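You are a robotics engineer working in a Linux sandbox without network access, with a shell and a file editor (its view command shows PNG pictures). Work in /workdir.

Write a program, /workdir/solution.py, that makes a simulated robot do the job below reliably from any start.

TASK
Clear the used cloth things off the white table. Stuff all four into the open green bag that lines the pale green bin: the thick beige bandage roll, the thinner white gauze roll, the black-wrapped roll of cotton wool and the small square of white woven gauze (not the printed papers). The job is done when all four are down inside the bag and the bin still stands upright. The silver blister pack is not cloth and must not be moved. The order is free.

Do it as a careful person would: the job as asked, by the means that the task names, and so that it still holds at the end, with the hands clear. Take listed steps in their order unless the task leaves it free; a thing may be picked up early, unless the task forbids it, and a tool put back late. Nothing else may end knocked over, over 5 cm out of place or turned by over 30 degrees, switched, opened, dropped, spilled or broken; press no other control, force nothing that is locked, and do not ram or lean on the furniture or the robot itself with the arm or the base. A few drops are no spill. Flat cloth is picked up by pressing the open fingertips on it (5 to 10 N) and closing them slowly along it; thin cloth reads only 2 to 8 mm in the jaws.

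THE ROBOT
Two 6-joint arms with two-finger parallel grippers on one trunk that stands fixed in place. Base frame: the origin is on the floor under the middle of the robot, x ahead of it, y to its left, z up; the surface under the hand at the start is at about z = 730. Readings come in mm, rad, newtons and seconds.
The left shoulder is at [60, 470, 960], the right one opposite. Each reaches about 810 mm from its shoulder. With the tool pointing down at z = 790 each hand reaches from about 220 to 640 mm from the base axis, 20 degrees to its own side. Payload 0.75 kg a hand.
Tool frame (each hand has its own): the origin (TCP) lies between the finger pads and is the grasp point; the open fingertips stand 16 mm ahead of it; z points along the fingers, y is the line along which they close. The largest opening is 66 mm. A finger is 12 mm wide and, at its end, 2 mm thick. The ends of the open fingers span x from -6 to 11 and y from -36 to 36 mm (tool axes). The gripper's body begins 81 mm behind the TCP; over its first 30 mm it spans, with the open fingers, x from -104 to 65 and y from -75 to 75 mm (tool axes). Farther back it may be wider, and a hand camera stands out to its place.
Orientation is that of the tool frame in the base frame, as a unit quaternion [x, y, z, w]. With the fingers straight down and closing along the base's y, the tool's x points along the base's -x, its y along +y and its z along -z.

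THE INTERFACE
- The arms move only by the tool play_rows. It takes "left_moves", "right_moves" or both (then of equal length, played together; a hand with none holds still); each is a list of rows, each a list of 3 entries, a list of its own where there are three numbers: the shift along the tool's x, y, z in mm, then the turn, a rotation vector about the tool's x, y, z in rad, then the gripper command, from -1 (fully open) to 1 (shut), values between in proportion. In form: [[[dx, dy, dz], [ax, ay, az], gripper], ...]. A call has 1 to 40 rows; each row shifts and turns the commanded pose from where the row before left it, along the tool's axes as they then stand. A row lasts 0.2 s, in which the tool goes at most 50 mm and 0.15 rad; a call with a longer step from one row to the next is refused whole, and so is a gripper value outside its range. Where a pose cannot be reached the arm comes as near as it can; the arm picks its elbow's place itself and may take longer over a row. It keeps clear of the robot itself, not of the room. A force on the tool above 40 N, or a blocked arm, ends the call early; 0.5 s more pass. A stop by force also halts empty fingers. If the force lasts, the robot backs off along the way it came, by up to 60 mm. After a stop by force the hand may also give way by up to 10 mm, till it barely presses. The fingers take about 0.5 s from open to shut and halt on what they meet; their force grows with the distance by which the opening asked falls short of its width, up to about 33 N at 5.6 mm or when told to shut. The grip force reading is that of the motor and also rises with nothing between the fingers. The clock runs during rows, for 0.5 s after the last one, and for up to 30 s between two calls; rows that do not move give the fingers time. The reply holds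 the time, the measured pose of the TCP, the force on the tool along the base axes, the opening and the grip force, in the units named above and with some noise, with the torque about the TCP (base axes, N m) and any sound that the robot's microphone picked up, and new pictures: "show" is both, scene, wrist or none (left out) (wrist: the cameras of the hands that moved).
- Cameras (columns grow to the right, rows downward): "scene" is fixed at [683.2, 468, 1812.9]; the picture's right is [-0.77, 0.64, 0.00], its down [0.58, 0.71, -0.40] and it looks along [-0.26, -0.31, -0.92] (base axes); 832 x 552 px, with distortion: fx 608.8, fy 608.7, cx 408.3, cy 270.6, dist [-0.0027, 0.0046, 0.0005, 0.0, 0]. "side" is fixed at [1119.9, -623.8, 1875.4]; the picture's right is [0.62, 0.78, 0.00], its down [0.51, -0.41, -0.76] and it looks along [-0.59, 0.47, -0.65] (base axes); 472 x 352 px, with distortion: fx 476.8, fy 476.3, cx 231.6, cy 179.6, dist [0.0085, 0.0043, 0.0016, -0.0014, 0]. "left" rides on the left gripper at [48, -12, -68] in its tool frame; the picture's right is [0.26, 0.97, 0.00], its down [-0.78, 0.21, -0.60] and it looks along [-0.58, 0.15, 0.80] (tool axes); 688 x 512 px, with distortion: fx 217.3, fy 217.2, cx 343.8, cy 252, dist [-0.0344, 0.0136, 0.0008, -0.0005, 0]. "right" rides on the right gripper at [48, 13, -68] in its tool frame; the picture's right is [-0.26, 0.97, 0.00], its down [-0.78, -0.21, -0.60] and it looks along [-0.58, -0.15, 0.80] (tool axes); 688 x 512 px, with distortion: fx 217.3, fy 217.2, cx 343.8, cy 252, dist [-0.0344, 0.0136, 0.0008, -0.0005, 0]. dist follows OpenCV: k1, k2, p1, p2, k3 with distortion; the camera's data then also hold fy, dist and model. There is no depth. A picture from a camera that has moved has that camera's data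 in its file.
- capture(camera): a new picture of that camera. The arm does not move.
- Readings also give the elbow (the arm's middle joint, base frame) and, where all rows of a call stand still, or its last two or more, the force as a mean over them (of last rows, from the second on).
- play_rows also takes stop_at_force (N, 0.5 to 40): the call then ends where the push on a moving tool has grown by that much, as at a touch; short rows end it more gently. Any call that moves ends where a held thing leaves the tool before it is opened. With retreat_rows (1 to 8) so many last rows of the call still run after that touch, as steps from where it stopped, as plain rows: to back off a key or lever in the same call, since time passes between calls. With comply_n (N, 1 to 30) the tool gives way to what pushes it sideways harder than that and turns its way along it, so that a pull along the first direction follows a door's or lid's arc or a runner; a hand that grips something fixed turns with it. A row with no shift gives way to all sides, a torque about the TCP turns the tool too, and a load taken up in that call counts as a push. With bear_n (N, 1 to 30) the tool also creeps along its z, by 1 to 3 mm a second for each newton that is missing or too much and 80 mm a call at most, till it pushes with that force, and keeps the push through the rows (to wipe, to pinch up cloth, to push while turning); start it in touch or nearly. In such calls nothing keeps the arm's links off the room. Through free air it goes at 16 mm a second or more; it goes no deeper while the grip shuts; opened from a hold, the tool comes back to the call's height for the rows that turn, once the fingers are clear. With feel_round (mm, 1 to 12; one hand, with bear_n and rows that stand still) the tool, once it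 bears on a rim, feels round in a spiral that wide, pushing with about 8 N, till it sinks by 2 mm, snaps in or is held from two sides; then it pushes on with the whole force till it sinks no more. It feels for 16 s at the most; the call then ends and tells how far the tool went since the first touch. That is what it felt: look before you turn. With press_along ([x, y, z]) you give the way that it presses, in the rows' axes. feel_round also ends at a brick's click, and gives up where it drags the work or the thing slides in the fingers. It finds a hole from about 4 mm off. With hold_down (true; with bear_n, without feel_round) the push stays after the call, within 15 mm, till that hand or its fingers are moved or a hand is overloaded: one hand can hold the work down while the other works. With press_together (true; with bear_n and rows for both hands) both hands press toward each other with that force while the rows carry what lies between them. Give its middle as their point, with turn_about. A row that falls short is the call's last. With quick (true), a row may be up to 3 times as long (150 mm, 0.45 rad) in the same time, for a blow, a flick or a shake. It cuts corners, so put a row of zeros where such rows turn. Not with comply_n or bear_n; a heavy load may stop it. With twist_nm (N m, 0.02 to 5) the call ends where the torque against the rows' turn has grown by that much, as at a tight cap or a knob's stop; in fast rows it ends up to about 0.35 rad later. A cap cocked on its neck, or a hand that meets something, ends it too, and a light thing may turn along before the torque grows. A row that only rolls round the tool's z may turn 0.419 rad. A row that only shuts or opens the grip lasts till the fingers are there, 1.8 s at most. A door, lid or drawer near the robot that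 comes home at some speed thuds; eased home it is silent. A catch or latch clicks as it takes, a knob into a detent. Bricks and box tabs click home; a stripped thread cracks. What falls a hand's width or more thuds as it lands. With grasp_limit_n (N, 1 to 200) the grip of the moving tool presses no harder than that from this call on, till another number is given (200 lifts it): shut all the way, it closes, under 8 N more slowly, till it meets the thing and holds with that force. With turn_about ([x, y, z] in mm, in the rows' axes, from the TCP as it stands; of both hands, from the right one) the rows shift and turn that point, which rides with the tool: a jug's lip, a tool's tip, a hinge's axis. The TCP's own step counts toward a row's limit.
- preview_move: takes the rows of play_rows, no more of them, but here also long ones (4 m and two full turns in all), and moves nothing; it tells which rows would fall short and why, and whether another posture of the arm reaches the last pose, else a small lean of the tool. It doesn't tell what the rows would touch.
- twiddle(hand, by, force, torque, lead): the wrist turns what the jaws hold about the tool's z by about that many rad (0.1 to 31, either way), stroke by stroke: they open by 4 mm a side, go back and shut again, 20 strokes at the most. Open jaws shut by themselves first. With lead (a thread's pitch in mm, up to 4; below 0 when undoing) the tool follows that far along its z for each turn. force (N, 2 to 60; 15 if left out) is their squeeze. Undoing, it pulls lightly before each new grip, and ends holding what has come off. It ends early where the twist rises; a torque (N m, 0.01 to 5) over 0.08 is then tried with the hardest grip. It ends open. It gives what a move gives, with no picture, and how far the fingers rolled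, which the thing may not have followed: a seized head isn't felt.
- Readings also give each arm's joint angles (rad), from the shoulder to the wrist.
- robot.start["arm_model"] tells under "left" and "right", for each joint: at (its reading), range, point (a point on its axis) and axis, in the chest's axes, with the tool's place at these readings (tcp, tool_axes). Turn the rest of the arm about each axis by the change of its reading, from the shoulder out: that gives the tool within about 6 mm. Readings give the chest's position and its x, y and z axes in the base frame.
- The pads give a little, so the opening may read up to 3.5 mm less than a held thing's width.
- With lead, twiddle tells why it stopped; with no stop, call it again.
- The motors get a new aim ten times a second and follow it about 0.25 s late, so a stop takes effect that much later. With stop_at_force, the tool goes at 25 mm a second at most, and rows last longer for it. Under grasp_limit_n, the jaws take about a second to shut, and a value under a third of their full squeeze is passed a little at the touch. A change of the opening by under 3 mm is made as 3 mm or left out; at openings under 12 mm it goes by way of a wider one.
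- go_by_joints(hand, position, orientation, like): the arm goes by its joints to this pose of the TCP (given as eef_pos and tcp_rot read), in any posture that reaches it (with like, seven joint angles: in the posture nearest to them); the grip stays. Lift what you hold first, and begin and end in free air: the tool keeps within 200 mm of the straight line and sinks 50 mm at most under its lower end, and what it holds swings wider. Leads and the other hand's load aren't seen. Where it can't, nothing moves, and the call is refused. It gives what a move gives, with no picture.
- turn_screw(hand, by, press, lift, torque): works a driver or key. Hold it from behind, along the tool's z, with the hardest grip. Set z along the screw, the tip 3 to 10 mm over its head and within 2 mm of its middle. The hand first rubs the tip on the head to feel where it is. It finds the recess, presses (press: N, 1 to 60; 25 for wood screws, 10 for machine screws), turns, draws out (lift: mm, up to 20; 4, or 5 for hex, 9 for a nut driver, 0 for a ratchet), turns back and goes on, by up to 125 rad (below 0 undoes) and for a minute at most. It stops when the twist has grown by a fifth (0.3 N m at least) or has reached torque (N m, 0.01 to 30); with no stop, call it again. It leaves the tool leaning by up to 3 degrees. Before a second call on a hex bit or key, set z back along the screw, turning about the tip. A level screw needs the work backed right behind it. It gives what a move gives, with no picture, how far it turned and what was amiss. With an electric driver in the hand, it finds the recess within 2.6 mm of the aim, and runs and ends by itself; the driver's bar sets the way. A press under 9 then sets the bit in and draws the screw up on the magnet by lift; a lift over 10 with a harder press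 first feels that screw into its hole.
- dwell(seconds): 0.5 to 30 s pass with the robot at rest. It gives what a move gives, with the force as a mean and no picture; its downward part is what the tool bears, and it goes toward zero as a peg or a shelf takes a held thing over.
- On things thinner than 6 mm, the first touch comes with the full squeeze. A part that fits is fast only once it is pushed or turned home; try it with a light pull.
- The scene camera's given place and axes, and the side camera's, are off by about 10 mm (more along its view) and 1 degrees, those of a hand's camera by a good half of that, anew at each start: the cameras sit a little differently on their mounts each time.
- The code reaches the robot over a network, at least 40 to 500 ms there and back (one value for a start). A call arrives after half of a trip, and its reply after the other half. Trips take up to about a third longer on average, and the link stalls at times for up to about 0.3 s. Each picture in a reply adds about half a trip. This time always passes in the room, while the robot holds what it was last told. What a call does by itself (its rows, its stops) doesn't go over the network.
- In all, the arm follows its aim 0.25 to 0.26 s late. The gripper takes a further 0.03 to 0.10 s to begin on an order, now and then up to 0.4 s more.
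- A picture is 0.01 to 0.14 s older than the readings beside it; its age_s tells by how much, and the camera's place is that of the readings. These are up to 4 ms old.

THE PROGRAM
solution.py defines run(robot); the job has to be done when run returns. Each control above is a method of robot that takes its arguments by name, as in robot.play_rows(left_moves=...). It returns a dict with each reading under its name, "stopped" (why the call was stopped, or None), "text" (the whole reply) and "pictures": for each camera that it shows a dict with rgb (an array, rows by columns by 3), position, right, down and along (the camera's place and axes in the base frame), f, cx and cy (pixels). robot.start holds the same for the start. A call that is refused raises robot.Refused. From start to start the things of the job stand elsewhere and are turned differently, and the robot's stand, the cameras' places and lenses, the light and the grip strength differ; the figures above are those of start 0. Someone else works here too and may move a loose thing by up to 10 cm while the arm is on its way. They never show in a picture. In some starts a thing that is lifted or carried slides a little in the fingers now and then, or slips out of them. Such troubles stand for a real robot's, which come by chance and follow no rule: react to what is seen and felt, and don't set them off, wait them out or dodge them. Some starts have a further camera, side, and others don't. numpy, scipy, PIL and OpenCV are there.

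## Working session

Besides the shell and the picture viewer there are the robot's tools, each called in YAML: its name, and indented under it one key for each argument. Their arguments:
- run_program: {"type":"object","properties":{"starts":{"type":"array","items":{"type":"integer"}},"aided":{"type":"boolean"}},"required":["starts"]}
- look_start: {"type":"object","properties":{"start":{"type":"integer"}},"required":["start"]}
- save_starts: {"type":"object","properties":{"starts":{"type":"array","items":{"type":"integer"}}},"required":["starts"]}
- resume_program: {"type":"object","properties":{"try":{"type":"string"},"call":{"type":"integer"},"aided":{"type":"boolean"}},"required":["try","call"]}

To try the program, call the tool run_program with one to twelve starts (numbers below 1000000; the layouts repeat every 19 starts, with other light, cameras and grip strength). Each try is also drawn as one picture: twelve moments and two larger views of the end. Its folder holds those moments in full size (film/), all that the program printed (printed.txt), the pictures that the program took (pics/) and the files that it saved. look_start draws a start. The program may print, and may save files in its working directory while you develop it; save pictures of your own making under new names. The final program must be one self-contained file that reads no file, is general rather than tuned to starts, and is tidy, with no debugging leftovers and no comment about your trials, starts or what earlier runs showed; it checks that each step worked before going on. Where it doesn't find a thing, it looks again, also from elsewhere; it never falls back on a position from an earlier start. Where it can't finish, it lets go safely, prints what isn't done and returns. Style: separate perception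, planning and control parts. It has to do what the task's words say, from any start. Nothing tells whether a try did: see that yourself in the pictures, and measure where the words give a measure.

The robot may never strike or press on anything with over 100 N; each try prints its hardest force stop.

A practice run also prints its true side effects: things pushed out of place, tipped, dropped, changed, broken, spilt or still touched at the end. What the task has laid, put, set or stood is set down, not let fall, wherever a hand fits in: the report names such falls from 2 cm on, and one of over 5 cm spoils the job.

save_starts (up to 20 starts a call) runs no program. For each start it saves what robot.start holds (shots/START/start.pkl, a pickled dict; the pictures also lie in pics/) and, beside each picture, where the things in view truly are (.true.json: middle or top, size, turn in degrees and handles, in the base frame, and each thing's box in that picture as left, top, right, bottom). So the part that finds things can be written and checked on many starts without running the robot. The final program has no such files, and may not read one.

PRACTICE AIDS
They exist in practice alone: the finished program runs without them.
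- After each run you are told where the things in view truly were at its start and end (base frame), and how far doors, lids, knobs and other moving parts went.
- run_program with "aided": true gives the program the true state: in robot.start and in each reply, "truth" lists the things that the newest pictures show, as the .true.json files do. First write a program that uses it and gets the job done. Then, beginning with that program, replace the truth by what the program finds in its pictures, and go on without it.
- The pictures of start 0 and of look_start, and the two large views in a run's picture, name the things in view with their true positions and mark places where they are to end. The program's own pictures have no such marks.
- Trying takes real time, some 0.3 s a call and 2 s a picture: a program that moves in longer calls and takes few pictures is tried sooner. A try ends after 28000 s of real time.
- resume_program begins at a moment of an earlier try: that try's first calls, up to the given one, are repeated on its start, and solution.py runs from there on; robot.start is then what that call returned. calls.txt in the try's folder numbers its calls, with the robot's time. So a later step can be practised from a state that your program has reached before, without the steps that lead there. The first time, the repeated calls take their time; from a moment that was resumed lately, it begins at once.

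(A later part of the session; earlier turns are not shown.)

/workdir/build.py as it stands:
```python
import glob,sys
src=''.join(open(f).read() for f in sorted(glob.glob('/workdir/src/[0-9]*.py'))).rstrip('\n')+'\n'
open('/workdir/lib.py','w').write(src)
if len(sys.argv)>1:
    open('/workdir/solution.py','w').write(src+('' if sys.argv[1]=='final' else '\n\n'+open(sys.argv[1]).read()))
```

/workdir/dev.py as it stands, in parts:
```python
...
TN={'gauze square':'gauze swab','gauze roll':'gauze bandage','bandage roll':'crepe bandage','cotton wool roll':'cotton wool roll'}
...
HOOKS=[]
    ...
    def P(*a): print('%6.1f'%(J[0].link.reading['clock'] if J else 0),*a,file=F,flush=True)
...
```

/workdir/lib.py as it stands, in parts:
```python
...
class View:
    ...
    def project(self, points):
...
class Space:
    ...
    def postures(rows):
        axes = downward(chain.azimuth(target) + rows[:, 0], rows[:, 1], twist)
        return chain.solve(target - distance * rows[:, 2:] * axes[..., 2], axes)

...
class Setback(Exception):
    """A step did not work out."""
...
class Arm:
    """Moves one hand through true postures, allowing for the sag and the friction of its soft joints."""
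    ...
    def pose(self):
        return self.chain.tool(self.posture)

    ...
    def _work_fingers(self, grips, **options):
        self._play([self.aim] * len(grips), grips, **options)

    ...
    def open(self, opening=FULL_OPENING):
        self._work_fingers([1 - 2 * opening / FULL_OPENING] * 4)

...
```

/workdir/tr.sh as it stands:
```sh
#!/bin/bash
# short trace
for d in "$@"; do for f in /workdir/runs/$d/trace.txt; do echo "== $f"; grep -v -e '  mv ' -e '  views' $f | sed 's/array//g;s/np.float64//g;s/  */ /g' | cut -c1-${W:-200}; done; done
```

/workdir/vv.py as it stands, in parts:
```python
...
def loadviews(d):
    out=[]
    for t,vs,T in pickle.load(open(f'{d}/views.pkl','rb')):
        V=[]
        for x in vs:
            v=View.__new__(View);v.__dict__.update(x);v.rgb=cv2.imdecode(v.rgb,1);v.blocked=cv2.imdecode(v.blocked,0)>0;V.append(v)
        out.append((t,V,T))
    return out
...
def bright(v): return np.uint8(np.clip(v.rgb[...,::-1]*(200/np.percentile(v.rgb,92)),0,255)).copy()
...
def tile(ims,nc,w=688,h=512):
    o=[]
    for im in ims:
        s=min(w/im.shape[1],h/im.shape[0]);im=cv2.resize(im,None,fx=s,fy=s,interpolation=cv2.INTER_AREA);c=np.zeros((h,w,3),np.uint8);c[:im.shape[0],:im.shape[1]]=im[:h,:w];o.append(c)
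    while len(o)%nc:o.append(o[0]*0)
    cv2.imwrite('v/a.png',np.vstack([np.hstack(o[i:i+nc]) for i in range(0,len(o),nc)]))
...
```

run_program:
  starts: [101,102,200,201,202,203,204,205]

```text
start 101: the program ran to its end; ended at 318 s after 122 calls; force stops 0; side effects: none; picture: runs/011_start101/film.png
truly, at the start (base frame, mm): blister pack middle [572.0, -146.0, 732.0], turned 171.0 degrees; crepe bandage middle [559.0, 80.0, 750.0]; waste bin middle [519.0, 334.0, 861.0], turned 10.0 degrees; gauze bandage middle [420.0, 80.0, 745.0]; cotton wool roll middle [550.0, -29.0, 747.0]; gauze swab middle [420.0, -40.0, 731.0], its own corners [[400.0, -85.0, 731.0], [465.0, -60.0, 731.0], [440.0, 5.0, 731.0], [375.0, -20.0, 731.0]], 100% lying open; hand gel pump bottle pump middle [412.0, -525.0, 928.0], slid to -0.0 (shut 0.0, open 13.0); lid middle [410.0, -620.0, 940.0], turned 100.0 degrees; lid middle [505.0, -490.0, 859.0], turned 80.0 degrees; hand gel pump bottle middle [410.0, -515.0, 818.0], turned 100.0 degrees; water bottle middle [410.0, -620.0, 836.0], turned 100.0 degrees; bin liner middle [521.0, 334.0, 875.0]; rubber stamp middle [400.0, -425.0, 769.0], turned 80.0 degrees; medicine bottle middle [505.0, -490.0, 798.0], turned 80.0 degrees
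truly, at the end (base frame, mm): blister pack middle [572.0, -146.0, 732.0], turned 171.0 degrees; crepe bandage middle [568.0, 342.0, 758.0]; waste bin middle [519.0, 334.0, 861.0], turned 10.0 degrees; gauze bandage middle [519.0, 303.0, 750.0]; cotton wool roll middle [486.0, 285.0, 754.0]; gauze swab middle [544.0, 358.0, 738.0], its own corners [[514.0, 366.0, 752.0], [545.0, 316.0, 745.0], [579.0, 351.0, 736.0], [539.0, 399.0, 737.0]], 67% lying open; hand gel pump bottle pump middle [412.0, -525.0, 928.0], slid to -0.0 (shut 0.0, open 13.0); lid middle [410.0, -620.0, 940.0], turned 100.0 degrees; lid middle [505.0, -490.0, 859.0], turned 80.0 degrees; hand gel pump bottle middle [410.0, -515.0, 818.0], turned 100.0 degrees; water bottle middle [410.0, -620.0, 836.0], turned 100.0 degrees; bin liner middle [525.0, 331.0, 874.0]; rubber stamp middle [400.0, -425.0, 769.0], turned 80.0 degrees; medicine bottle middle [505.0, -490.0, 798.0], turned 80.0 degrees
truly, parts that move: hand gel pump bottle pump slides from 0 (shut) to 13 (open) mm: -0 at the start, -0 to -0 on the way, -0 at the end; bin handle turns from 0 (shut) to 220 (open) degrees: -0 at the start, -0 to -0 on the way, -0 at the end; Monday lid turns from 0 (shut) to 125 (open) degrees: -0 at the start, -0 to -0 on the way, -0 at the end; Tuesday lid turns from 0 (shut) to 125 (open) degrees: -0 at the start, -0 to -0 on the way, -0 at the end; tweezer arm turns from 0 (shut) to 2 (open) degrees: -0 at the start, -0 to -0 on the way, -0 at the end; Wednesday lid turns from 0 (shut) to 125 (open) degrees: -0 at the start, -0 to -0 on the way, -0 at the end; Thursday lid turns from 0 (shut) to 125 (open) degrees: -0 at the start, -0 to -0 on the way, -0 at the end; Friday lid turns from 0 (shut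) to 125 (open) degrees: -0 at the start, -0 to -0 on the way, -0 at the end
All four things are in the bag.

start 102: the program ran to its end; ended at 316 s after 122 calls; force stops 0; side effects: none; picture: runs/011_start102/film.png
truly, at the start (base frame, mm): blister pack middle [500.0, -115.0, 732.0], turned -132.0 degrees; crepe bandage middle [559.0, 80.0, 750.0]; waste bin middle [499.0, 325.0, 861.0], turned 176.0 degrees; gauze bandage middle [420.0, 80.0, 745.0]; cotton wool roll middle [550.0, -29.0, 747.0]; gauze swab middle [420.0, -40.0, 731.0], its own corners [[400.0, -85.0, 731.0], [465.0, -60.0, 731.0], [440.0, 5.0, 731.0], [375.0, -20.0, 731.0]], 100% lying open; hand gel pump bottle pump middle [412.0, -525.0, 928.0], slid to -0.0 (shut 0.0, open 13.0); lid middle [410.0, -620.0, 940.0], turned 100.0 degrees; bin handle middle [340.0, 325.0, 891.0], turned to -0.0 degrees (shut 0.0, open 220.0); lid middle [505.0, -490.0, 859.0], turned 80.0 degrees; bin liner middle [497.0, 325.0, 875.0]; hand gel pump bottle middle [410.0, -515.0, 818.0], turned 100.0 degrees; water bottle middle [410.0, -620.0, 836.0], turned 100.0 degrees; rubber stamp middle [400.0, -425.0, 769.0], turned 80.0 degrees; medicine bottle middle [505.0, -490.0, 798.0], turned 80.0 degrees
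truly, at the end (base frame, mm): blister pack middle [500.0, -115.0, 732.0], turned -132.0 degrees; crepe bandage middle [490.0, 366.0, 756.0]; waste bin middle [499.0, 325.0, 861.0], turned 176.0 degrees; gauze bandage middle [521.0, 299.0, 749.0]; cotton wool roll middle [482.0, 310.0, 767.0]; gauze swab middle [473.0, 347.0, 739.0], its own corners [[483.0, 316.0, 742.0], [512.0, 350.0, 735.0], [456.0, 374.0, 737.0], [436.0, 345.0, 746.0]], 54% lying open; hand gel pump bottle pump middle [412.0, -525.0, 928.0], slid to -0.0 (shut 0.0, open 13.0); lid middle [410.0, -620.0, 940.0], turned 100.0 degrees; bin handle middle [340.0, 325.0, 891.0], turned to -0.0 degrees (shut 0.0, open 220.0); lid middle [505.0, -490.0, 859.0], turned 80.0 degrees; bin liner middle [503.0, 325.0, 875.0]; hand gel pump bottle middle [410.0, -515.0, 818.0], turned 100.0 degrees; water bottle middle [410.0, -620.0, 836.0], turned 100.0 degrees; rubber stamp middle [400.0, -425.0, 769.0], turned 80.0 degrees; medicine bottle middle [505.0, -490.0, 798.0], turned 80.0 degrees
truly, parts that move: hand gel pump bottle pump slides from 0 (shut) to 13 (open) mm: -0 at the start, -0 to -0 on the way, -0 at the end; bin handle turns from 0 (shut) to 220 (open) degrees: -0 at the start, -0 to -0 on the way, -0 at the end; Monday lid turns from 0 (shut) to 125 (open) degrees: -0 at the start, -0 to -0 on the way, -0 at the end; Tuesday lid turns from 0 (shut) to 125 (open) degrees: -0 at the start, -0 to -0 on the way, -0 at the end; tweezer arm turns from 0 (shut) to 2 (open) degrees: -0 at the start, -0 to -0 on the way, -0 at the end; Wednesday lid turns from 0 (shut) to 125 (open) degrees: -0 at the start, -0 to -0 on the way, -0 at the end; Thursday lid turns from 0 (shut) to 125 (open) degrees: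 -0 at the start, -0 to -0 on the way, -0 at the end; Friday lid turns from 0 (shut) to 125 (open) degrees: -0 at the start, -0 to -0 on the way, -0 at the end
All four things are in the bag.

start 200: the program ran to its end; ended at 304 s after 123 calls; force stops 0; side effects: none; picture: runs/011_start200/film.png
truly, at the start (base frame, mm): blister pack middle [492.0, -164.0, 732.0], turned 138.0 degrees; crepe bandage middle [509.0, 80.0, 750.0]; waste bin middle [430.0, 284.0, 861.0], turned -36.0 degrees; gauze bandage middle [370.0, 80.0, 745.0]; cotton wool roll middle [500.0, -29.0, 747.0]; gauze swab middle [370.0, -40.0, 731.0], its own corners [[350.0, -85.0, 731.0], [415.0, -60.0, 731.0], [390.0, 5.0, 731.0], [325.0, -20.0, 731.0]], 100% lying open; hand gel pump bottle pump middle [362.0, -525.0, 928.0], slid to -0.0 (shut 0.0, open 13.0); lid middle [360.0, -620.0, 940.0], turned 100.0 degrees; lid middle [455.0, -490.0, 859.0], turned 80.0 degrees; bin liner middle [432.0, 283.0, 875.0]; hand gel pump bottle middle [360.0, -515.0, 818.0], turned 100.0 degrees; water bottle middle [360.0, -620.0, 836.0], turned 100.0 degrees; bin handle middle [565.0, 199.0, 891.0], turned to -0.0 degrees (shut 0.0, open 220.0); medicine bottle middle [455.0, -490.0, 798.0], turned 80.0 degrees; rubber stamp middle [350.0, -425.0, 769.0], turned 80.0 degrees; tumbler middle [450.0, -600.0, 776.0], turned 0.0 degrees
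truly, at the end (base frame, mm): blister pack middle [492.0, -164.0, 732.0], turned 138.0 degrees; crepe bandage middle [423.0, 274.0, 775.0]; waste bin middle [430.0, 284.0, 861.0], turned -36.0 degrees; gauze bandage middle [402.0, 292.0, 752.0]; cotton wool roll middle [450.0, 243.0, 750.0]; gauze swab middle [400.0, 294.0, 737.0], its own corners [[425.0, 272.0, 735.0], [432.0, 319.0, 739.0], [372.0, 312.0, 737.0], [369.0, 268.0, 740.0]], 59% lying open; hand gel pump bottle pump middle [362.0, -525.0, 928.0], slid to -0.0 (shut 0.0, open 13.0); lid middle [360.0, -620.0, 940.0], turned 100.0 degrees; lid middle [455.0, -490.0, 859.0], turned 80.0 degrees; hand gel pump bottle middle [360.0, -515.0, 818.0], turned 100.0 degrees; bin liner middle [427.0, 282.0, 874.0]; water bottle middle [360.0, -620.0, 836.0], turned 100.0 degrees; medicine bottle middle [455.0, -490.0, 798.0], turned 80.0 degrees; rubber stamp middle [350.0, -425.0, 769.0], turned 80.0 degrees; tumbler middle [450.0, -600.0, 776.0], turned 0.0 degrees
truly, parts that move: hand gel pump bottle pump slides from 0 (shut) to 13 (open) mm: -0 at the start, -0 to -0 on the way, -0 at the end; bin handle turns from 0 (shut) to 220 (open) degrees: -0 at the start, -0 to -0 on the way, -0 at the end; Monday lid turns from 0 (shut) to 125 (open) degrees: -0 at the start, -0 to -0 on the way, -0 at the end; tweezer arm turns from 0 (shut) to 2 (open) degrees: -0 at the start, -0 to -0 on the way, -0 at the end; Tuesday lid turns from 0 (shut) to 125 (open) degrees: -0 at the start, -0 to -0 on the way, -0 at the end; Wednesday lid turns from 0 (shut) to 125 (open) degrees: -0 at the start, -0 to -0 on the way, -0 at the end; Thursday lid turns from 0 (shut) to 125 (open) degrees: -0 at the start, -0 to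 -0 on the way, -0 at the end; Friday lid turns from 0 (shut) to 125 (open) degrees: -0 at the start, -0 to -0 on the way, -0 at the end
All four things are in the bag.

start 201: the program ran to its end; ended at 315 s after 123 calls; force stops 0; side effects: none; picture: runs/011_start201/film.png
truly, at the start (base frame, mm): blister pack middle [440.0, -34.0, 732.0], turned 13.0 degrees; crepe bandage middle [509.0, 130.0, 750.0]; waste bin middle [442.0, 338.0, 861.0], turned -92.0 degrees; gauze bandage middle [370.0, 130.0, 745.0]; cotton wool roll middle [500.0, 21.0, 747.0]; gauze swab middle [370.0, 10.0, 731.0], its own corners [[350.0, -35.0, 731.0], [415.0, -10.0, 732.0], [390.0, 55.0, 731.0], [325.0, 30.0, 731.0]], 100% lying open; hand gel pump bottle pump middle [362.0, -475.0, 928.0], slid to -0.0 (shut 0.0, open 13.0); lid middle [360.0, -570.0, 940.0], turned 100.0 degrees; bin liner middle [442.0, 336.0, 875.0]; lid middle [455.0, -440.0, 859.0], turned 80.0 degrees; bin handle middle [447.0, 179.0, 891.0], turned to -0.0 degrees (shut 0.0, open 220.0); water bottle middle [360.0, -570.0, 836.0], turned 100.0 degrees; hand gel pump bottle middle [360.0, -465.0, 818.0], turned 100.0 degrees; medicine bottle middle [455.0, -440.0, 798.0], turned 80.0 degrees; rubber stamp middle [350.0, -375.0, 769.0], turned 80.0 degrees; tumbler middle [450.0, -550.0, 776.0], turned 0.0 degrees
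truly, at the end (base frame, mm): blister pack middle [440.0, -34.0, 732.0], turned 13.0 degrees; crepe bandage middle [419.0, 322.0, 772.0]; waste bin middle [442.0, 338.0, 861.0], turned -92.0 degrees; gauze bandage middle [388.0, 344.0, 748.0]; cotton wool roll middle [435.0, 373.0, 751.0]; gauze swab middle [443.0, 326.0, 740.0], its own corners [[444.0, 291.0, 735.0], [483.0, 321.0, 737.0], [440.0, 362.0, 735.0], [402.0, 326.0, 741.0]], 61% lying open; hand gel pump bottle pump middle [362.0, -475.0, 928.0], slid to -0.0 (shut 0.0, open 13.0); lid middle [360.0, -570.0, 940.0], turned 100.0 degrees; lid middle [455.0, -440.0, 859.0], turned 80.0 degrees; bin liner middle [445.0, 337.0, 875.0]; water bottle middle [360.0, -570.0, 836.0], turned 100.0 degrees; hand gel pump bottle middle [360.0, -465.0, 818.0], turned 100.0 degrees; medicine bottle middle [455.0, -440.0, 798.0], turned 80.0 degrees; rubber stamp middle [350.0, -375.0, 769.0], turned 80.0 degrees; bin handle middle [447.0, 179.0, 891.0], turned to -0.0 degrees (shut 0.0, open 220.0); tumbler middle [450.0, -550.0, 776.0], turned 0.0 degrees
truly, parts that move: hand gel pump bottle pump slides from 0 (shut) to 13 (open) mm: -0 at the start, -0 to -0 on the way, -0 at the end; bin handle turns from 0 (shut) to 220 (open) degrees: -0 at the start, -0 to -0 on the way, -0 at the end; Monday lid turns from 0 (shut) to 125 (open) degrees: -0 at the start, -0 to -0 on the way, -0 at the end; Tuesday lid turns from 0 (shut) to 125 (open) degrees: -0 at the start, -0 to -0 on the way, -0 at the end; tweezer arm turns from 0 (shut) to 2 (open) degrees: -0 at the start, -0 to -0 on the way, -0 at the end; Wednesday lid turns from 0 (shut) to 125 (open) degrees: -0 at the start, -0 to -0 on the way, -0 at the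 end; Thursday lid turns from 0 (shut) to 125 (open) degrees: -0 at the start, -0 to -0 on the way, -0 at the end; Friday lid turns from 0 (shut) to 125 (open) degrees: -0 at the start, -0 to -0 on the way, -0 at the end
All four things are in the bag.

start 202: the program ran to its end; ended at 297 s after 124 calls; force stops 0; side effects: none; picture: runs/011_start202/film.png
truly, at the start (base frame, mm): blister pack middle [450.0, -98.0, 732.0], turned -162.0 degrees; crepe bandage middle [509.0, 80.0, 750.0]; waste bin middle [432.0, 369.0, 861.0], turned 52.0 degrees; gauze bandage middle [370.0, 80.0, 745.0]; cotton wool roll middle [500.0, -29.0, 747.0]; gauze swab middle [370.0, -40.0, 731.0], its own corners [[350.0, -85.0, 731.0], [415.0, -60.0, 731.0], [390.0, 5.0, 731.0], [325.0, -20.0, 731.0]], 100% lying open; hand gel pump bottle pump middle [362.0, -525.0, 928.0], slid to -0.0 (shut 0.0, open 13.0); lid middle [360.0, -620.0, 940.0], turned 100.0 degrees; bin liner middle [433.0, 371.0, 875.0]; lid middle [455.0, -490.0, 859.0], turned 80.0 degrees; hand gel pump bottle middle [360.0, -515.0, 818.0], turned 100.0 degrees; water bottle middle [360.0, -620.0, 836.0], turned 100.0 degrees; medicine bottle middle [455.0, -490.0, 798.0], turned 80.0 degrees; rubber stamp middle [350.0, -425.0, 769.0], turned 80.0 degrees; bin handle middle [521.0, 501.0, 891.0], turned to -0.0 degrees (shut 0.0, open 220.0); tumbler middle [450.0, -600.0, 776.0], turned 0.0 degrees
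truly, at the end (base frame, mm): blister pack middle [450.0, -98.0, 732.0], turned -162.0 degrees; crepe bandage middle [383.0, 361.0, 773.0]; waste bin middle [432.0, 369.0, 861.0], turned 52.0 degrees; gauze bandage middle [424.0, 367.0, 751.0]; cotton wool roll middle [492.0, 338.0, 750.0]; gauze swab middle [464.0, 366.0, 738.0], its own corners [[448.0, 333.0, 739.0], [496.0, 340.0, 735.0], [483.0, 395.0, 737.0], [432.0, 390.0, 735.0]], 63% lying open; hand gel pump bottle pump middle [362.0, -525.0, 928.0], slid to -0.0 (shut 0.0, open 13.0); lid middle [360.0, -620.0, 940.0], turned 100.0 degrees; bin liner middle [439.0, 370.0, 875.0]; lid middle [455.0, -490.0, 859.0], turned 80.0 degrees; bin handle middle [521.0, 501.0, 891.0], turned to -0.0 degrees (shut 0.0, open 220.0); hand gel pump bottle middle [360.0, -515.0, 818.0], turned 100.0 degrees; water bottle middle [360.0, -620.0, 836.0], turned 100.0 degrees; medicine bottle middle [455.0, -490.0, 798.0], turned 80.0 degrees; rubber stamp middle [350.0, -425.0, 769.0], turned 80.0 degrees; tumbler middle [450.0, -600.0, 776.0], turned 0.0 degrees
truly, parts that move: hand gel pump bottle pump slides from 0 (shut) to 13 (open) mm: -0 at the start, -0 to -0 on the way, -0 at the end; bin handle turns from 0 (shut) to 220 (open) degrees: -0 at the start, -0 to -0 on the way, -0 at the end; Monday lid turns from 0 (shut) to 125 (open) degrees: -0 at the start, -0 to -0 on the way, -0 at the end; Tuesday lid turns from 0 (shut) to 125 (open) degrees: -0 at the start, -0 to -0 on the way, -0 at the end; tweezer arm turns from 0 (shut) to 2 (open) degrees: -0 at the start, -0 to -0 on the way, -0 at the end; Wednesday lid turns from 0 (shut) to 125 (open) degrees: -0 at the start, -0 to -0 on the way, -0 at the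 end; Thursday lid turns from 0 (shut) to 125 (open) degrees: -0 at the start, -0 to -0 on the way, -0 at the end; Friday lid turns from 0 (shut) to 125 (open) degrees: -0 at the start, -0 to -0 on the way, -0 at the end
All four things are in the bag.

start 203: the program ran to its end; ended at 289 s after 124 calls; force stops 0; side effects: none; picture: runs/011_start203/film.png
truly, at the start (base frame, mm): blister pack middle [421.0, -130.0, 732.0], turned 2.0 degrees; crepe bandage middle [509.0, 80.0, 750.0]; waste bin middle [392.0, 350.0, 861.0], turned -87.0 degrees; gauze bandage middle [370.0, 80.0, 745.0]; cotton wool roll middle [500.0, -29.0, 747.0]; gauze swab middle [370.0, -40.0, 731.0], its own corners [[350.0, -85.0, 731.0], [415.0, -60.0, 731.0], [390.0, 5.0, 731.0], [325.0, -20.0, 731.0]], 100% lying open; hand gel pump bottle pump middle [362.0, -525.0, 928.0], slid to -0.0 (shut 0.0, open 13.0); lid middle [360.0, -620.0, 940.0], turned 100.0 degrees; bin handle middle [411.0, 192.0, 891.0], turned to -0.0 degrees (shut 0.0, open 220.0); lid middle [455.0, -490.0, 859.0], turned 80.0 degrees; bin liner middle [392.0, 348.0, 875.0]; hand gel pump bottle middle [360.0, -515.0, 818.0], turned 100.0 degrees; water bottle middle [360.0, -620.0, 836.0], turned 100.0 degrees; medicine bottle middle [455.0, -490.0, 798.0], turned 80.0 degrees; rubber stamp middle [350.0, -425.0, 769.0], turned 80.0 degrees; tumbler middle [450.0, -600.0, 776.0], turned 0.0 degrees
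truly, at the end (base frame, mm): blister pack middle [421.0, -130.0, 732.0], turned 2.0 degrees; crepe bandage middle [441.0, 345.0, 758.0]; waste bin middle [392.0, 350.0, 861.0], turned -87.0 degrees; gauze bandage middle [390.0, 359.0, 750.0]; cotton wool roll middle [376.0, 307.0, 752.0]; gauze swab middle [426.0, 345.0, 739.0], its own corners [[402.0, 334.0, 736.0], [444.0, 308.0, 744.0], [442.0, 365.0, 735.0], [412.0, 381.0, 744.0]], 49% lying open; hand gel pump bottle pump middle [362.0, -525.0, 928.0], slid to -0.0 (shut 0.0, open 13.0); lid middle [360.0, -620.0, 940.0], turned 100.0 degrees; bin liner middle [397.0, 346.0, 875.0]; lid middle [455.0, -490.0, 859.0], turned 80.0 degrees; hand gel pump bottle middle [360.0, -515.0, 818.0], turned 100.0 degrees; water bottle middle [360.0, -620.0, 836.0], turned 100.0 degrees; medicine bottle middle [455.0, -490.0, 798.0], turned 80.0 degrees; rubber stamp middle [350.0, -425.0, 769.0], turned 80.0 degrees; bin handle middle [411.0, 192.0, 891.0], turned to -0.0 degrees (shut 0.0, open 220.0); tumbler middle [450.0, -600.0, 776.0], turned 0.0 degrees
truly, parts that move: hand gel pump bottle pump slides from 0 (shut) to 13 (open) mm: -0 at the start, -0 to -0 on the way, -0 at the end; bin handle turns from 0 (shut) to 220 (open) degrees: -0 at the start, -0 to -0 on the way, -0 at the end; Monday lid turns from 0 (shut) to 125 (open) degrees: -0 at the start, -0 to -0 on the way, -0 at the end; Tuesday lid turns from 0 (shut) to 125 (open) degrees: -0 at the start, -0 to -0 on the way, -0 at the end; tweezer arm turns from 0 (shut) to 2 (open) degrees: -0 at the start, -0 to -0 on the way, -0 at the end; Wednesday lid turns from 0 (shut) to 125 (open) degrees: -0 at the start, -0 to -0 on the way, -0 at the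 end; Thursday lid turns from 0 (shut) to 125 (open) degrees: -0 at the start, -0 to -0 on the way, -0 at the end
All four things are in the bag.

start 204: the program ran to its end; ended at 302 s after 123 calls; force stops 0; side effects: none; picture: runs/011_start204/film.png
truly, at the start (base frame, mm): blister pack middle [511.0, -129.0, 732.0], turned 142.0 degrees; crepe bandage middle [509.0, 80.0, 750.0]; waste bin middle [431.0, 273.0, 861.0], turned -27.0 degrees; gauze bandage middle [370.0, 80.0, 745.0]; cotton wool roll middle [500.0, -29.0, 747.0]; gauze swab middle [370.0, -40.0, 731.0], its own corners [[350.0, -85.0, 731.0], [415.0, -60.0, 731.0], [390.0, 5.0, 731.0], [325.0, -20.0, 731.0]], 100% lying open; hand gel pump bottle pump middle [362.0, -525.0, 928.0], slid to -0.0 (shut 0.0, open 13.0); lid middle [360.0, -620.0, 940.0], turned 100.0 degrees; lid middle [455.0, -490.0, 859.0], turned 80.0 degrees; bin liner middle [433.0, 272.0, 875.0]; hand gel pump bottle middle [360.0, -515.0, 818.0], turned 100.0 degrees; water bottle middle [360.0, -620.0, 836.0], turned 100.0 degrees; medicine bottle middle [455.0, -490.0, 798.0], turned 80.0 degrees; rubber stamp middle [350.0, -425.0, 769.0], turned 80.0 degrees; bin handle middle [578.0, 212.0, 891.0], turned to -0.0 degrees (shut 0.0, open 220.0); tumbler middle [450.0, -600.0, 776.0], turned 0.0 degrees
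truly, at the end (base frame, mm): blister pack middle [511.0, -129.0, 732.0], turned 142.0 degrees; crepe bandage middle [435.0, 302.0, 771.0]; waste bin middle [431.0, 273.0, 861.0], turned -27.0 degrees; gauze bandage middle [468.0, 197.0, 750.0]; cotton wool roll middle [438.0, 244.0, 749.0]; gauze swab middle [443.0, 209.0, 745.0], its own corners [[408.0, 209.0, 750.0], [443.0, 174.0, 736.0], [472.0, 219.0, 739.0], [440.0, 232.0, 738.0]], 47% lying open; hand gel pump bottle pump middle [362.0, -525.0, 928.0], slid to -0.0 (shut 0.0, open 13.0); lid middle [360.0, -620.0, 940.0], turned 100.0 degrees; lid middle [455.0, -490.0, 859.0], turned 80.0 degrees; hand gel pump bottle middle [360.0, -515.0, 818.0], turned 100.0 degrees; bin liner middle [435.0, 260.0, 876.0]; water bottle middle [360.0, -620.0, 836.0], turned 100.0 degrees; medicine bottle middle [455.0, -490.0, 798.0], turned 80.0 degrees; rubber stamp middle [350.0, -425.0, 769.0], turned 80.0 degrees; tumbler middle [450.0, -600.0, 776.0], turned 0.0 degrees
truly, parts that move: hand gel pump bottle pump slides from 0 (shut) to 13 (open) mm: -0 at the start, -0 to -0 on the way, -0 at the end; bin handle turns from 0 (shut) to 220 (open) degrees: -0 at the start, -0 to -0 on the way, -0 at the end; Monday lid turns from 0 (shut) to 125 (open) degrees: -0 at the start, -0 to -0 on the way, -0 at the end; Tuesday lid turns from 0 (shut) to 125 (open) degrees: -0 at the start, -0 to -0 on the way, -0 at the end; tweezer arm turns from 0 (shut) to 2 (open) degrees: -0 at the start, -0 to -0 on the way, -0 at the end; Wednesday lid turns from 0 (shut) to 125 (open) degrees: -0 at the start, -0 to -0 on the way, -0 at the end; Thursday lid turns from 0 (shut) to 125 (open) degrees: -0 at the start, -0 to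 -0 on the way, -0 at the end; Friday lid turns from 0 (shut) to 125 (open) degrees: -0 at the start, -0 to -0 on the way, -0 at the end
All four things are in the bag.

start 205: the program ran to its end; ended at 295 s after 125 calls; force stops 0; side effects: none; picture: runs/011_start205/film.png
truly, at the start (base frame, mm): blister pack middle [508.0, -224.0, 732.0], turned 177.0 degrees; crepe bandage middle [509.0, 80.0, 750.0]; waste bin middle [416.0, 379.0, 861.0], turned 28.0 degrees; gauze bandage middle [370.0, 80.0, 745.0]; cotton wool roll middle [500.0, -29.0, 747.0]; gauze swab middle [370.0, -40.0, 731.0], its own corners [[350.0, -85.0, 731.0], [415.0, -60.0, 731.0], [390.0, 5.0, 731.0], [325.0, -20.0, 731.0]], 100% lying open; hand gel pump bottle pump middle [362.0, -525.0, 928.0], slid to -0.0 (shut 0.0, open 13.0); lid middle [360.0, -620.0, 940.0], turned 100.0 degrees; bin liner middle [418.0, 380.0, 875.0]; lid middle [455.0, -490.0, 859.0], turned 80.0 degrees; hand gel pump bottle middle [360.0, -515.0, 818.0], turned 100.0 degrees; water bottle middle [360.0, -620.0, 836.0], turned 100.0 degrees; medicine bottle middle [455.0, -490.0, 798.0], turned 80.0 degrees; rubber stamp middle [350.0, -425.0, 769.0], turned 80.0 degrees; bin handle middle [551.0, 463.0, 891.0], turned to -0.0 degrees (shut 0.0, open 220.0); tumbler middle [450.0, -600.0, 776.0], turned 0.0 degrees
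truly, at the end (base frame, mm): blister pack middle [508.0, -224.0, 732.0], turned 177.0 degrees; crepe bandage middle [410.0, 341.0, 754.0]; waste bin middle [416.0, 379.0, 861.0], turned 28.0 degrees; gauze bandage middle [446.0, 394.0, 749.0]; cotton wool roll middle [411.0, 391.0, 763.0]; gauze swab middle [455.0, 436.0, 741.0], its own corners [[426.0, 418.0, 735.0], [469.0, 398.0, 738.0], [476.0, 448.0, 750.0], [441.0, 472.0, 749.0]], 53% lying open; hand gel pump bottle pump middle [362.0, -525.0, 928.0], slid to -0.0 (shut 0.0, open 13.0); lid middle [360.0, -620.0, 940.0], turned 100.0 degrees; bin liner middle [423.0, 384.0, 876.0]; lid middle [455.0, -490.0, 859.0], turned 80.0 degrees; hand gel pump bottle middle [360.0, -515.0, 818.0], turned 100.0 degrees; water bottle middle [360.0, -620.0, 836.0], turned 100.0 degrees; bin handle middle [551.0, 463.0, 891.0], turned to -0.0 degrees (shut 0.0, open 220.0); medicine bottle middle [455.0, -490.0, 798.0], turned 80.0 degrees; rubber stamp middle [350.0, -425.0, 769.0], turned 80.0 degrees; tumbler middle [450.0, -600.0, 776.0], turned 0.0 degrees
truly, parts that move: hand gel pump bottle pump slides from 0 (shut) to 13 (open) mm: -0 at the start, -0 to -0 on the way, -0 at the end; bin handle turns from 0 (shut) to 220 (open) degrees: -0 at the start, -0 to -0 on the way, -0 at the end; Monday lid turns from 0 (shut) to 125 (open) degrees: -0 at the start, -0 to -0 on the way, -0 at the end; Tuesday lid turns from 0 (shut) to 125 (open) degrees: -0 at the start, -0 to -0 on the way, -0 at the end; tweezer arm turns from 0 (shut) to 2 (open) degrees: -0 at the start, -0 to -0 on the way, -0 at the end; Wednesday lid turns from 0 (shut) to 125 (open) degrees: -0 at the start, -0 to -0 on the way, -0 at the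 end; Thursday lid turns from 0 (shut) to 125 (open) degrees: -0 at the start, -0 to -0 on the way, -0 at the end; Friday lid turns from 0 (shut) to 125 (open) degrees: -0 at the start, -0 to -0 on the way, -0 at the end
All four things are in the bag.
```

```bash
cd /workdir && for s in 101 102 200 201 202 203 204 205; do ./tr.sh 011_start$s | grep -e == -e ' bin ' -e BAG -e '!!' -e '##' -e SEARCH -e PICK -e END -e SET| sed 's/([ 0-9.]*)//; s/None//' | awk '{printf "%s ;", substr($0,7,80)} /BAG|==/{print ""}'; echo; done | cut -c1-260
```

```text
rkdir/runs/011_start101/trace.txt ;
in [514.2 343. ] 9 0.058  ;bin [520.3 336.3] 10 0.050  ;PICK left gauze roll cost 0.3 ;bin [523.7 335.4] 9 0.066  ;SET [523.4 327.8 763.1] F [ 2.5 -0.4 5.5] op 22.6 ;BAG 7 [('scene', [53, 10, 1601]), ('left', [283, 0, 2093])] ;
PICK left gauze square cost 0.4 ; bin [518.4 334.8] 9 0.072  ; SET [516.8 341.5 773.5] F [-2.4 1.4 11.5] op 2.6 ; BAG 11 [('scene', [62, 0, 2552]), ('left', [180, 0, 3745])] ;
 PICK left bandage roll cost 0.7 ; bin [514.9 333.5] 7 0.064  ; SET [523.6 311.5 796.3] F [ 0.8 0.6 11.4] op 36.6 ; BAG 15 [('scene', [52, 1097, 1614]), ('left', [212, 4146, 2666])] ;
 PICK left cotton wool roll cost 2.9 ; bin [521. 332.3] 9 0.061  ; SET [520.5 325.2 789.8] F [ 0.1 0.8 11.6] op 27.4 ; BAG 19 [('scene', [3206, 481, 2233]), ('left', [3668, 4047, 3147])] ;
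 SEARCH ; BAG 20 [('scene', [3735, 395, 2021]), ('left', [0, 0, 0])] ;
 END cpu 48 {'left': ([ 0.3, 0.1, 0.1, 0.2, 0.2, -1. ]), 'right': ([ 0.1, -0.2,  ;
rkdir/runs/011_start102/trace.txt ;
in [502. 324.6] 171 0.051  ;bin [500. 326.2] 174 0.051  ;PICK left gauze roll cost 0.3 ;bin [493.2 329.1] 175 0.052  ;SET [505.3 314.3 763. ] F [ 3.1 -0.7 5.1] op 21.8 ;BAG 7 [('scene', [24, 4, 2038]), ('left', [160, 0, 2114])] ;
PICK left gauze square cost 0.4 ; bin [486.1 329.4] 174 0.037  ; bin [486.3 329.2] 174 0.037  ; bin [492.4 327.7] 175 0.051  ; SET [478. 320.4 769.4] F [ 2.3 -0.7 5.7] op 2.5 ; BAG 12 [('scene', [266, 0, 3250]), ('left', [556, 0, 3603])] ;
 PICK left bandage roll cost 1.1 ; bin [492.6 327. ] 175 0.068  ; SET [484.2 331.6 782.3] F [ 3.6 -0.3 4.4] op 35.8 ; BAG 16 [('scene', [141, 4059, 2122]), ('left', [325, 3949, 3034])] ;
 PICK left cotton wool roll cost 2.7 ; bin [494.7 326.4] 175 0.044  ; SET [477.2 307.8 787.8] F [ 4.8 -2. 5.9] op 23.8 ; BAG 20 [('scene', [2935, 4355, 636]), ('left', [3893, 4121, 940])] ;
 SEARCH ; BAG 21 [('scene', [3263, 4344, 509]), ('left', [0, 0, 0])] ;
 END cpu 44 {'left': ([-0.6, 0.4, -0.5, 3. , 2.2, -2. ]), 'right': ([ 0.4, -0. , ;
rkdir/runs/011_start200/trace.txt ;
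in [433.4 292.5] 322 0.023  ;bin [437.6 284.2] 322 0.034  ;PICK left gauze square cost 0.2 ;bin [444.3 286.5] 324 0.016  ;SET [437.2 286.5 768.3] F [ 0.8 -0.9 5.7] op 2.5 ;BAG 7 [('scene', [0, 0, 0]), ('left', [46, 0, 1762])] ;
PICK left gauze roll cost 0.6 ; bin [440. 281.1] 324 0.012  ; SET [425.3 286.8 770.9] F [ 3.4 -2.3 5.5] op 21.1 ; BAG 11 [('scene', [0, 0, 0]), ('left', [10, 0, 2915])] ;
 PICK left cotton wool roll cost 2.1 ; bin [440.7 283.2] 323 0.022  ; SET [450.4 283.1 808.3] F [ 2.8 -1. 11.7] op 24.2 ; BAG 15 [('scene', [0, 0, 0]), ('left', [2105, 15, 2866])] ;
 PICK left bandage roll cost 3.7 ; bin [440.3 283.5] 323 0.025  ; SET [420.6 272.7 802.2] F [ 0.7 -0.7 11.6] op 34.7 ; BAG 19 [('scene', [0, 0, 0]), ('left', [1360, 4050, 1781])] ;
 SEARCH ; BAG 20 [('scene', [0, 0, 0]), ('left', [0, 0, 0])] ;
 END cpu 49 {'left': ([-1.9, 0.3, -0.3, 4.6, -2.8, -2.1]), 'right': ([ 0.4, 0.5, ;
rkdir/runs/011_start201/trace.txt ;
in [445.6 341.9] 266 0.032  ;bin [441. 334.9] 267 0.044  ;PICK left gauze square cost 0.0 ;bin [443.4 331.5] 268 0.052  ;SET [437.3 322.4 771.5] F [ 5.4 -1.5 4.9] op 2.6 ;BAG 7 [('scene', [0, 0, 3]), ('left', [25, 0, 2314])] ;
PICK left cotton wool roll cost 0.7 ; bin [434.6 334.2] 268 0.043  ; SET [443.6 347.6 784.4] F [ 4.3 -2.7 5. ] op 26.6 ; BAG 11 [('scene', [0, 0, 0]), ('left', [3498, 11, 1867])] ;
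 PICK left gauze roll cost 1.9 ; bin [437.7 337.5] 266 0.057  ; SET [432.7 336. 786.1] F [ 4.5 -2.1 6.6] op 23.5 ; BAG 15 [('scene', [0, 0, 0]), ('left', [3786, 18, 4198])] ;
 PICK left bandage roll cost 4.6 ; bin [443.1 331.8] 268 0.053  ; SET [463.4 338.4 796.3] F [ 3.9 -1.4 11.6] op 38.5 ; BAG 19 [('scene', [0, 0, 0]), ('left', [3625, 4259, 1747])] ;
 SEARCH ; BAG 20 [('scene', [0, 0, 0]), ('left', [0, 0, 0])] ;
 END cpu 50 {'left': ([ 1.2, -0.3, 0.1, -4.2, 0.1, -2.3]), 'right': ([-0.1, -0.  ;
rkdir/runs/011_start202/trace.txt ;
in [437.6 373.1] 52 0.028  ;bin [431.2 368.3] 52 0.035  ;PICK left gauze square cost 0.2 ;bin [433.9 365.7] 52 0.055  ;SET [447.1 363.9 770.4] F [ 3.8 -0.9 6. ] op 2.6 ;BAG 7 [('scene', [121, 0, 541]), ('left', [83, 0, 2301])] ;
PICK left gauze roll cost 0.3 ; bin [433.3 368.2] 51 0.047  ; SET [422.2 372.8 756.8] F [-2.2 1.6 13.7] op 21.1 ; BAG 11 [('scene', [107, 0, 1165]), ('left', [173, 0, 4153])] ;
 PICK left bandage roll cost 0.3 ; bin [438.1 368.9] 51 0.051  ; SET [436.7 362.2 785.5] F [ 0.8 0.2 11.7] op 35.2 ; BAG 15 [('scene', [239, 3440, 1215]), ('left', [462, 2304, 4013])] ;
 PICK left cotton wool roll cost 1.4 ; bin [426. 366.3] 51 0.062  ; SET [455.8 363. 798.8] F [ 4.6 -1.4 10.6] op 24.8 ; BAG 19 [('scene', [619, 3352, 1464]), ('left', [3206, 2600, 3834])] ;
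 SEARCH ; BAG 20 [('scene', [815, 3338, 1379]), ('left', [0, 0, 0])] ;
 END cpu 43 {'left': ([ 1.3, -0.1, -0.3, -2.3, 1.2, -0.2]), 'right': ([ 1.3, 0.4 ;
rkdir/runs/011_start203/trace.txt ;
in [397.6 352.3] 272 0.024  ;bin [391.4 350. ] 273 0.041  ;PICK left gauze square cost 0.2 ;bin [395.1 347.7] 271 0.026  ;SET [407.7 345.9 757.2] F [4.5 0.4 5.8] op 2.6 ;BAG 7 [('scene', [0, 0, 0]), ('left', [76, 0, 2149])] ;
PICK left gauze roll cost 0.6 ; bin [391.7 346.4] 272 0.017  ; SET [383.7 352.5 763.5] F [ 0.6 -0.8 10.6] op 21.1 ; BAG 11 [('scene', [0, 0, 0]), ('left', [116, 1, 3619])] ;
 PICK left bandage roll cost 2.1 ; bin [395.9 344.3] 272 0.024  ; SET [397.6 334.6 784.9] F [ 1.2 -0.1 11.7] op 35.3 ; BAG 15 [('scene', [0, 0, 0]), ('left', [293, 3997, 1177])] ;
 PICK left cotton wool roll cost 2.8 ; bin [391.8 344.5] 272 0.019  ; SET [396.2 319.2 792.8] F [ 2.9 -1. 10.9] op 24.8 ; BAG 19 [('scene', [0, 0, 0]), ('left', [3504, 4118, 2580])] ;
 SEARCH ; BAG 20 [('scene', [0, 0, 0]), ('left', [0, 0, 0])] ;
 END cpu 41 {'left': ([ 1.4, -0.4, 0.4, -3.2, -0.5, 3.1]), 'right': ([ 0. , 0.1, ;
rkdir/runs/011_start204/trace.txt ;
in [435.2 274.4] 333 0.023  ;bin [443. 271.7] 333 0.035  ;PICK left gauze square cost 0.2 ;bin [440.5 275.6] 334 0.014  ;SET [444.7 267. 770. ] F [ 1.9 -0.6 5.7] op 2.6 ;BAG 7 [('scene', [0, 0, 0]), ('left', [20, 0, 2177])] ;
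PICK left gauze roll cost 1.0 ; bin [436.6 274.7] 333 0.016  ; SET [457. 267.5 772.1] F [0.7 1. 7. ] op 22.6 ; BAG 11 [('scene', [0, 0, 0]), ('left', [129, 0, 4159])] ;
 PICK left cotton wool roll cost 2.4 ; bin [437.9 274. ] 334 0.015  ; SET [439.7 281.4 788.1] F [-0.6 0. 12.4] op 26.3 ; BAG 15 [('scene', [0, 0, 0]), ('left', [3248, 0, 2483])] ;
 PICK left bandage roll cost 3.5 ; bin [439.5 272. ] 333 0.017  ; SET [445.3 299.9 790.9] F [ 2.2 -2.1 7.7] op 35.9 ; BAG 19 [('scene', [0, 0, 0]), ('left', [2519, 3828, 3529])] ;
 SEARCH ; BAG 20 [('scene', [0, 0, 0]), ('left', [0, 0, 0])] ;
 END cpu 49 {'left': ([-0.2, 0.3, -0.6, 1.1, -1.7, -2.8]), 'right': ([-0.5, -0.6 ;
rkdir/runs/011_start205/trace.txt ;
in [421.9 380.3] 29 0.024  ;bin [419.1 375.8] 28 0.031  ;PICK left gauze square cost 0.2 ;bin [413.3 371.4] 30 0.046  ;SET [420. 369.3 756.2] F [1.1 0. 6.1] op 2.5 ;BAG 7 [('scene', [0, 0, 0]), ('left', [63, 0, 2150])] ;
PICK left gauze roll cost 0.3 ; bin [415.3 370.1] 29 0.051  ; SET [426.5 369.1 766.9] F [1.9 0.9 7.2] op 23.0 ; BAG 11 [('scene', [0, 0, 0]), ('left', [435, 0, 2891])] ;
 PICK left bandage roll cost 0.4 ; bin [408.8 371.2] 31 0.051  ; bin [408.6 371. ] 31 0.050  ; bin [414.5 371.1] 27 0.056  ; SET [416.2 355.9 763. ] F [ 1.5 -0.5 12.8] op 37.3 ; BAG 16 [('scene', [0, 0, 0]), ('left', [498, 4027, 3849])] ;
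 PICK left cotton wool roll cost 1.7 ; bin [413.3 371.1] 29 0.045  ; SET [418.7 400. 782.3] F [ 2. -1. 11.9] op 27.4 ; BAG 20 [('scene', [0, 0, 0]), ('left', [2637, 3734, 2940])] ;
 SEARCH ; BAG 21 [('scene', [0, 0, 0]), ('left', [0, 0, 0])] ;
 END cpu 47 {'left': ([ 0.6, -0.8, 1.1, -2.9, -0.8, -2.8]), 'right': ([-0.5, 0.3 ;
```

View /workdir/runs/011_start204/film.png

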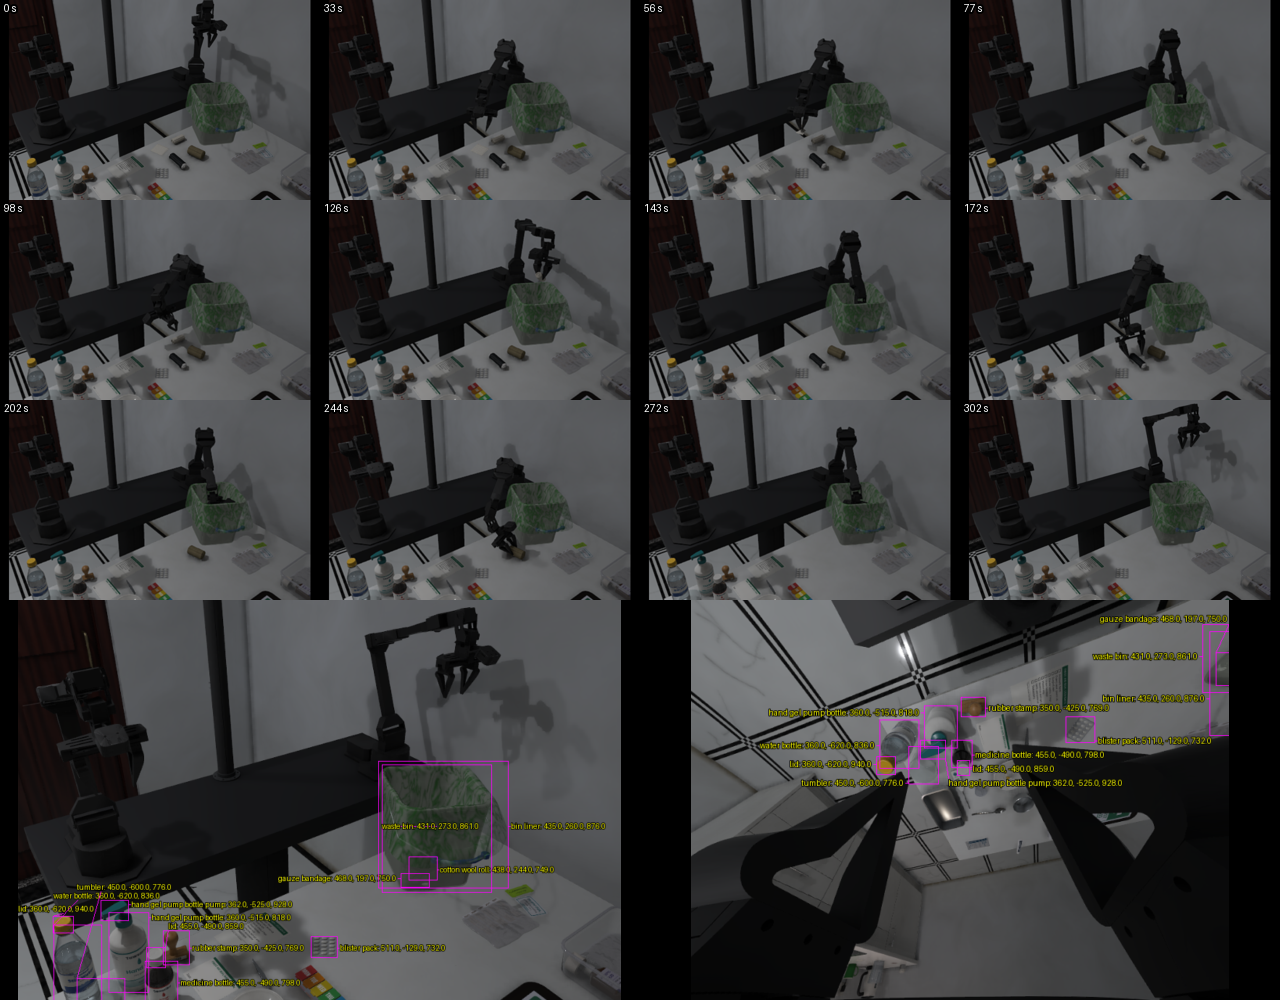

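```bash
cd /workdir && export OMP_NUM_THREADS=1; cat > bagv.py <<'E'
from vv import *
import sys,re
ims=[]
for r in sys.argv[1:]:
    L=loadviews('runs/'+r)
    idx=[int(m) for m in re.findall(r'BAG (\d+)',open(f'runs/{r}/trace.txt').read())][:4]
    for i in idx:
        v=[v for v in L[i][1] if v.camera=='left'][0]
        b=T=None
        m=re.findall(r'bin \[ *([\d.]+) +([\d.]+) *\]',open(f'runs/{r}/trace.txt').read())[1]
        c=v.project(np.array([float(m[0]),float(m[1]),750.]))
        im=bright(v);im=cv2.getRectSubPix(im,(160,160),(float(c[0]),float(c[1])));ims.append(cv2.resize(im,(320,320),interpolation=cv2.INTER_CUBIC))
tile(ims,4,320,320)
E
python3 bagv.py 011_start204 011_start205 011_start202
```

```text
(no output)
```

View /workdir/v/a.png

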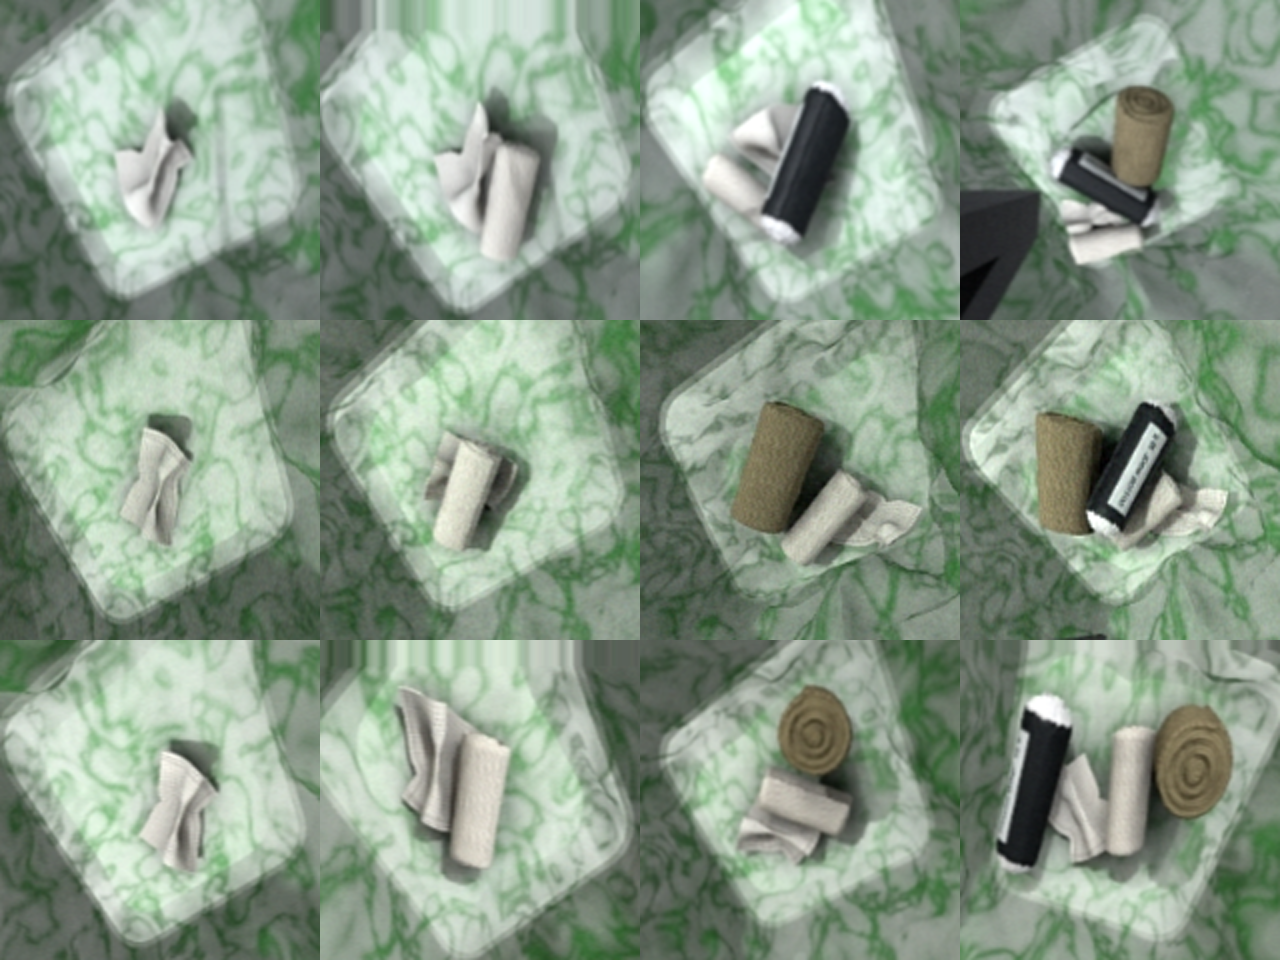

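```bash
cd /workdir && export OMP_NUM_THREADS=1; cat > hook_drop.py <<'E'


def drop_hook(robot,wrap,P,S,J):
    rng=np.random.default_rng(int(robot.start['pictures']['scene']['rgb'].sum())%100000);done=set()
    follow=Arm.follow
    def f(a,postures,step=30.0):
        j=J[0]
        if j.hold and j.stroke is None and j.hold.thing.kind.name not in done and len(done)<4:
            n=j.hold.thing.kind.name;done.add(n);k=max(1,int(len(postures)*rng.uniform(0,.85)))
            follow(a,postures[:k],step);g=a.grip
            a.open(a.opening+14);a._work_fingers([1.]*5,show='both')
            a._work_fingers([1.]*8,show='both')
            t=S['T'].get(TN[n]);P('DROP',n,'from',a.pose[0],'to',t and t['centre'])
            raise Setback('dropped on purpose')
        follow(a,postures,step)
    Arm.follow=f
HOOKS.append(drop_hook)
E
cat dev.py hook_drop.py > /tmp/d.py; python3 build.py /tmp/d.py
```

```text
(no output)
```

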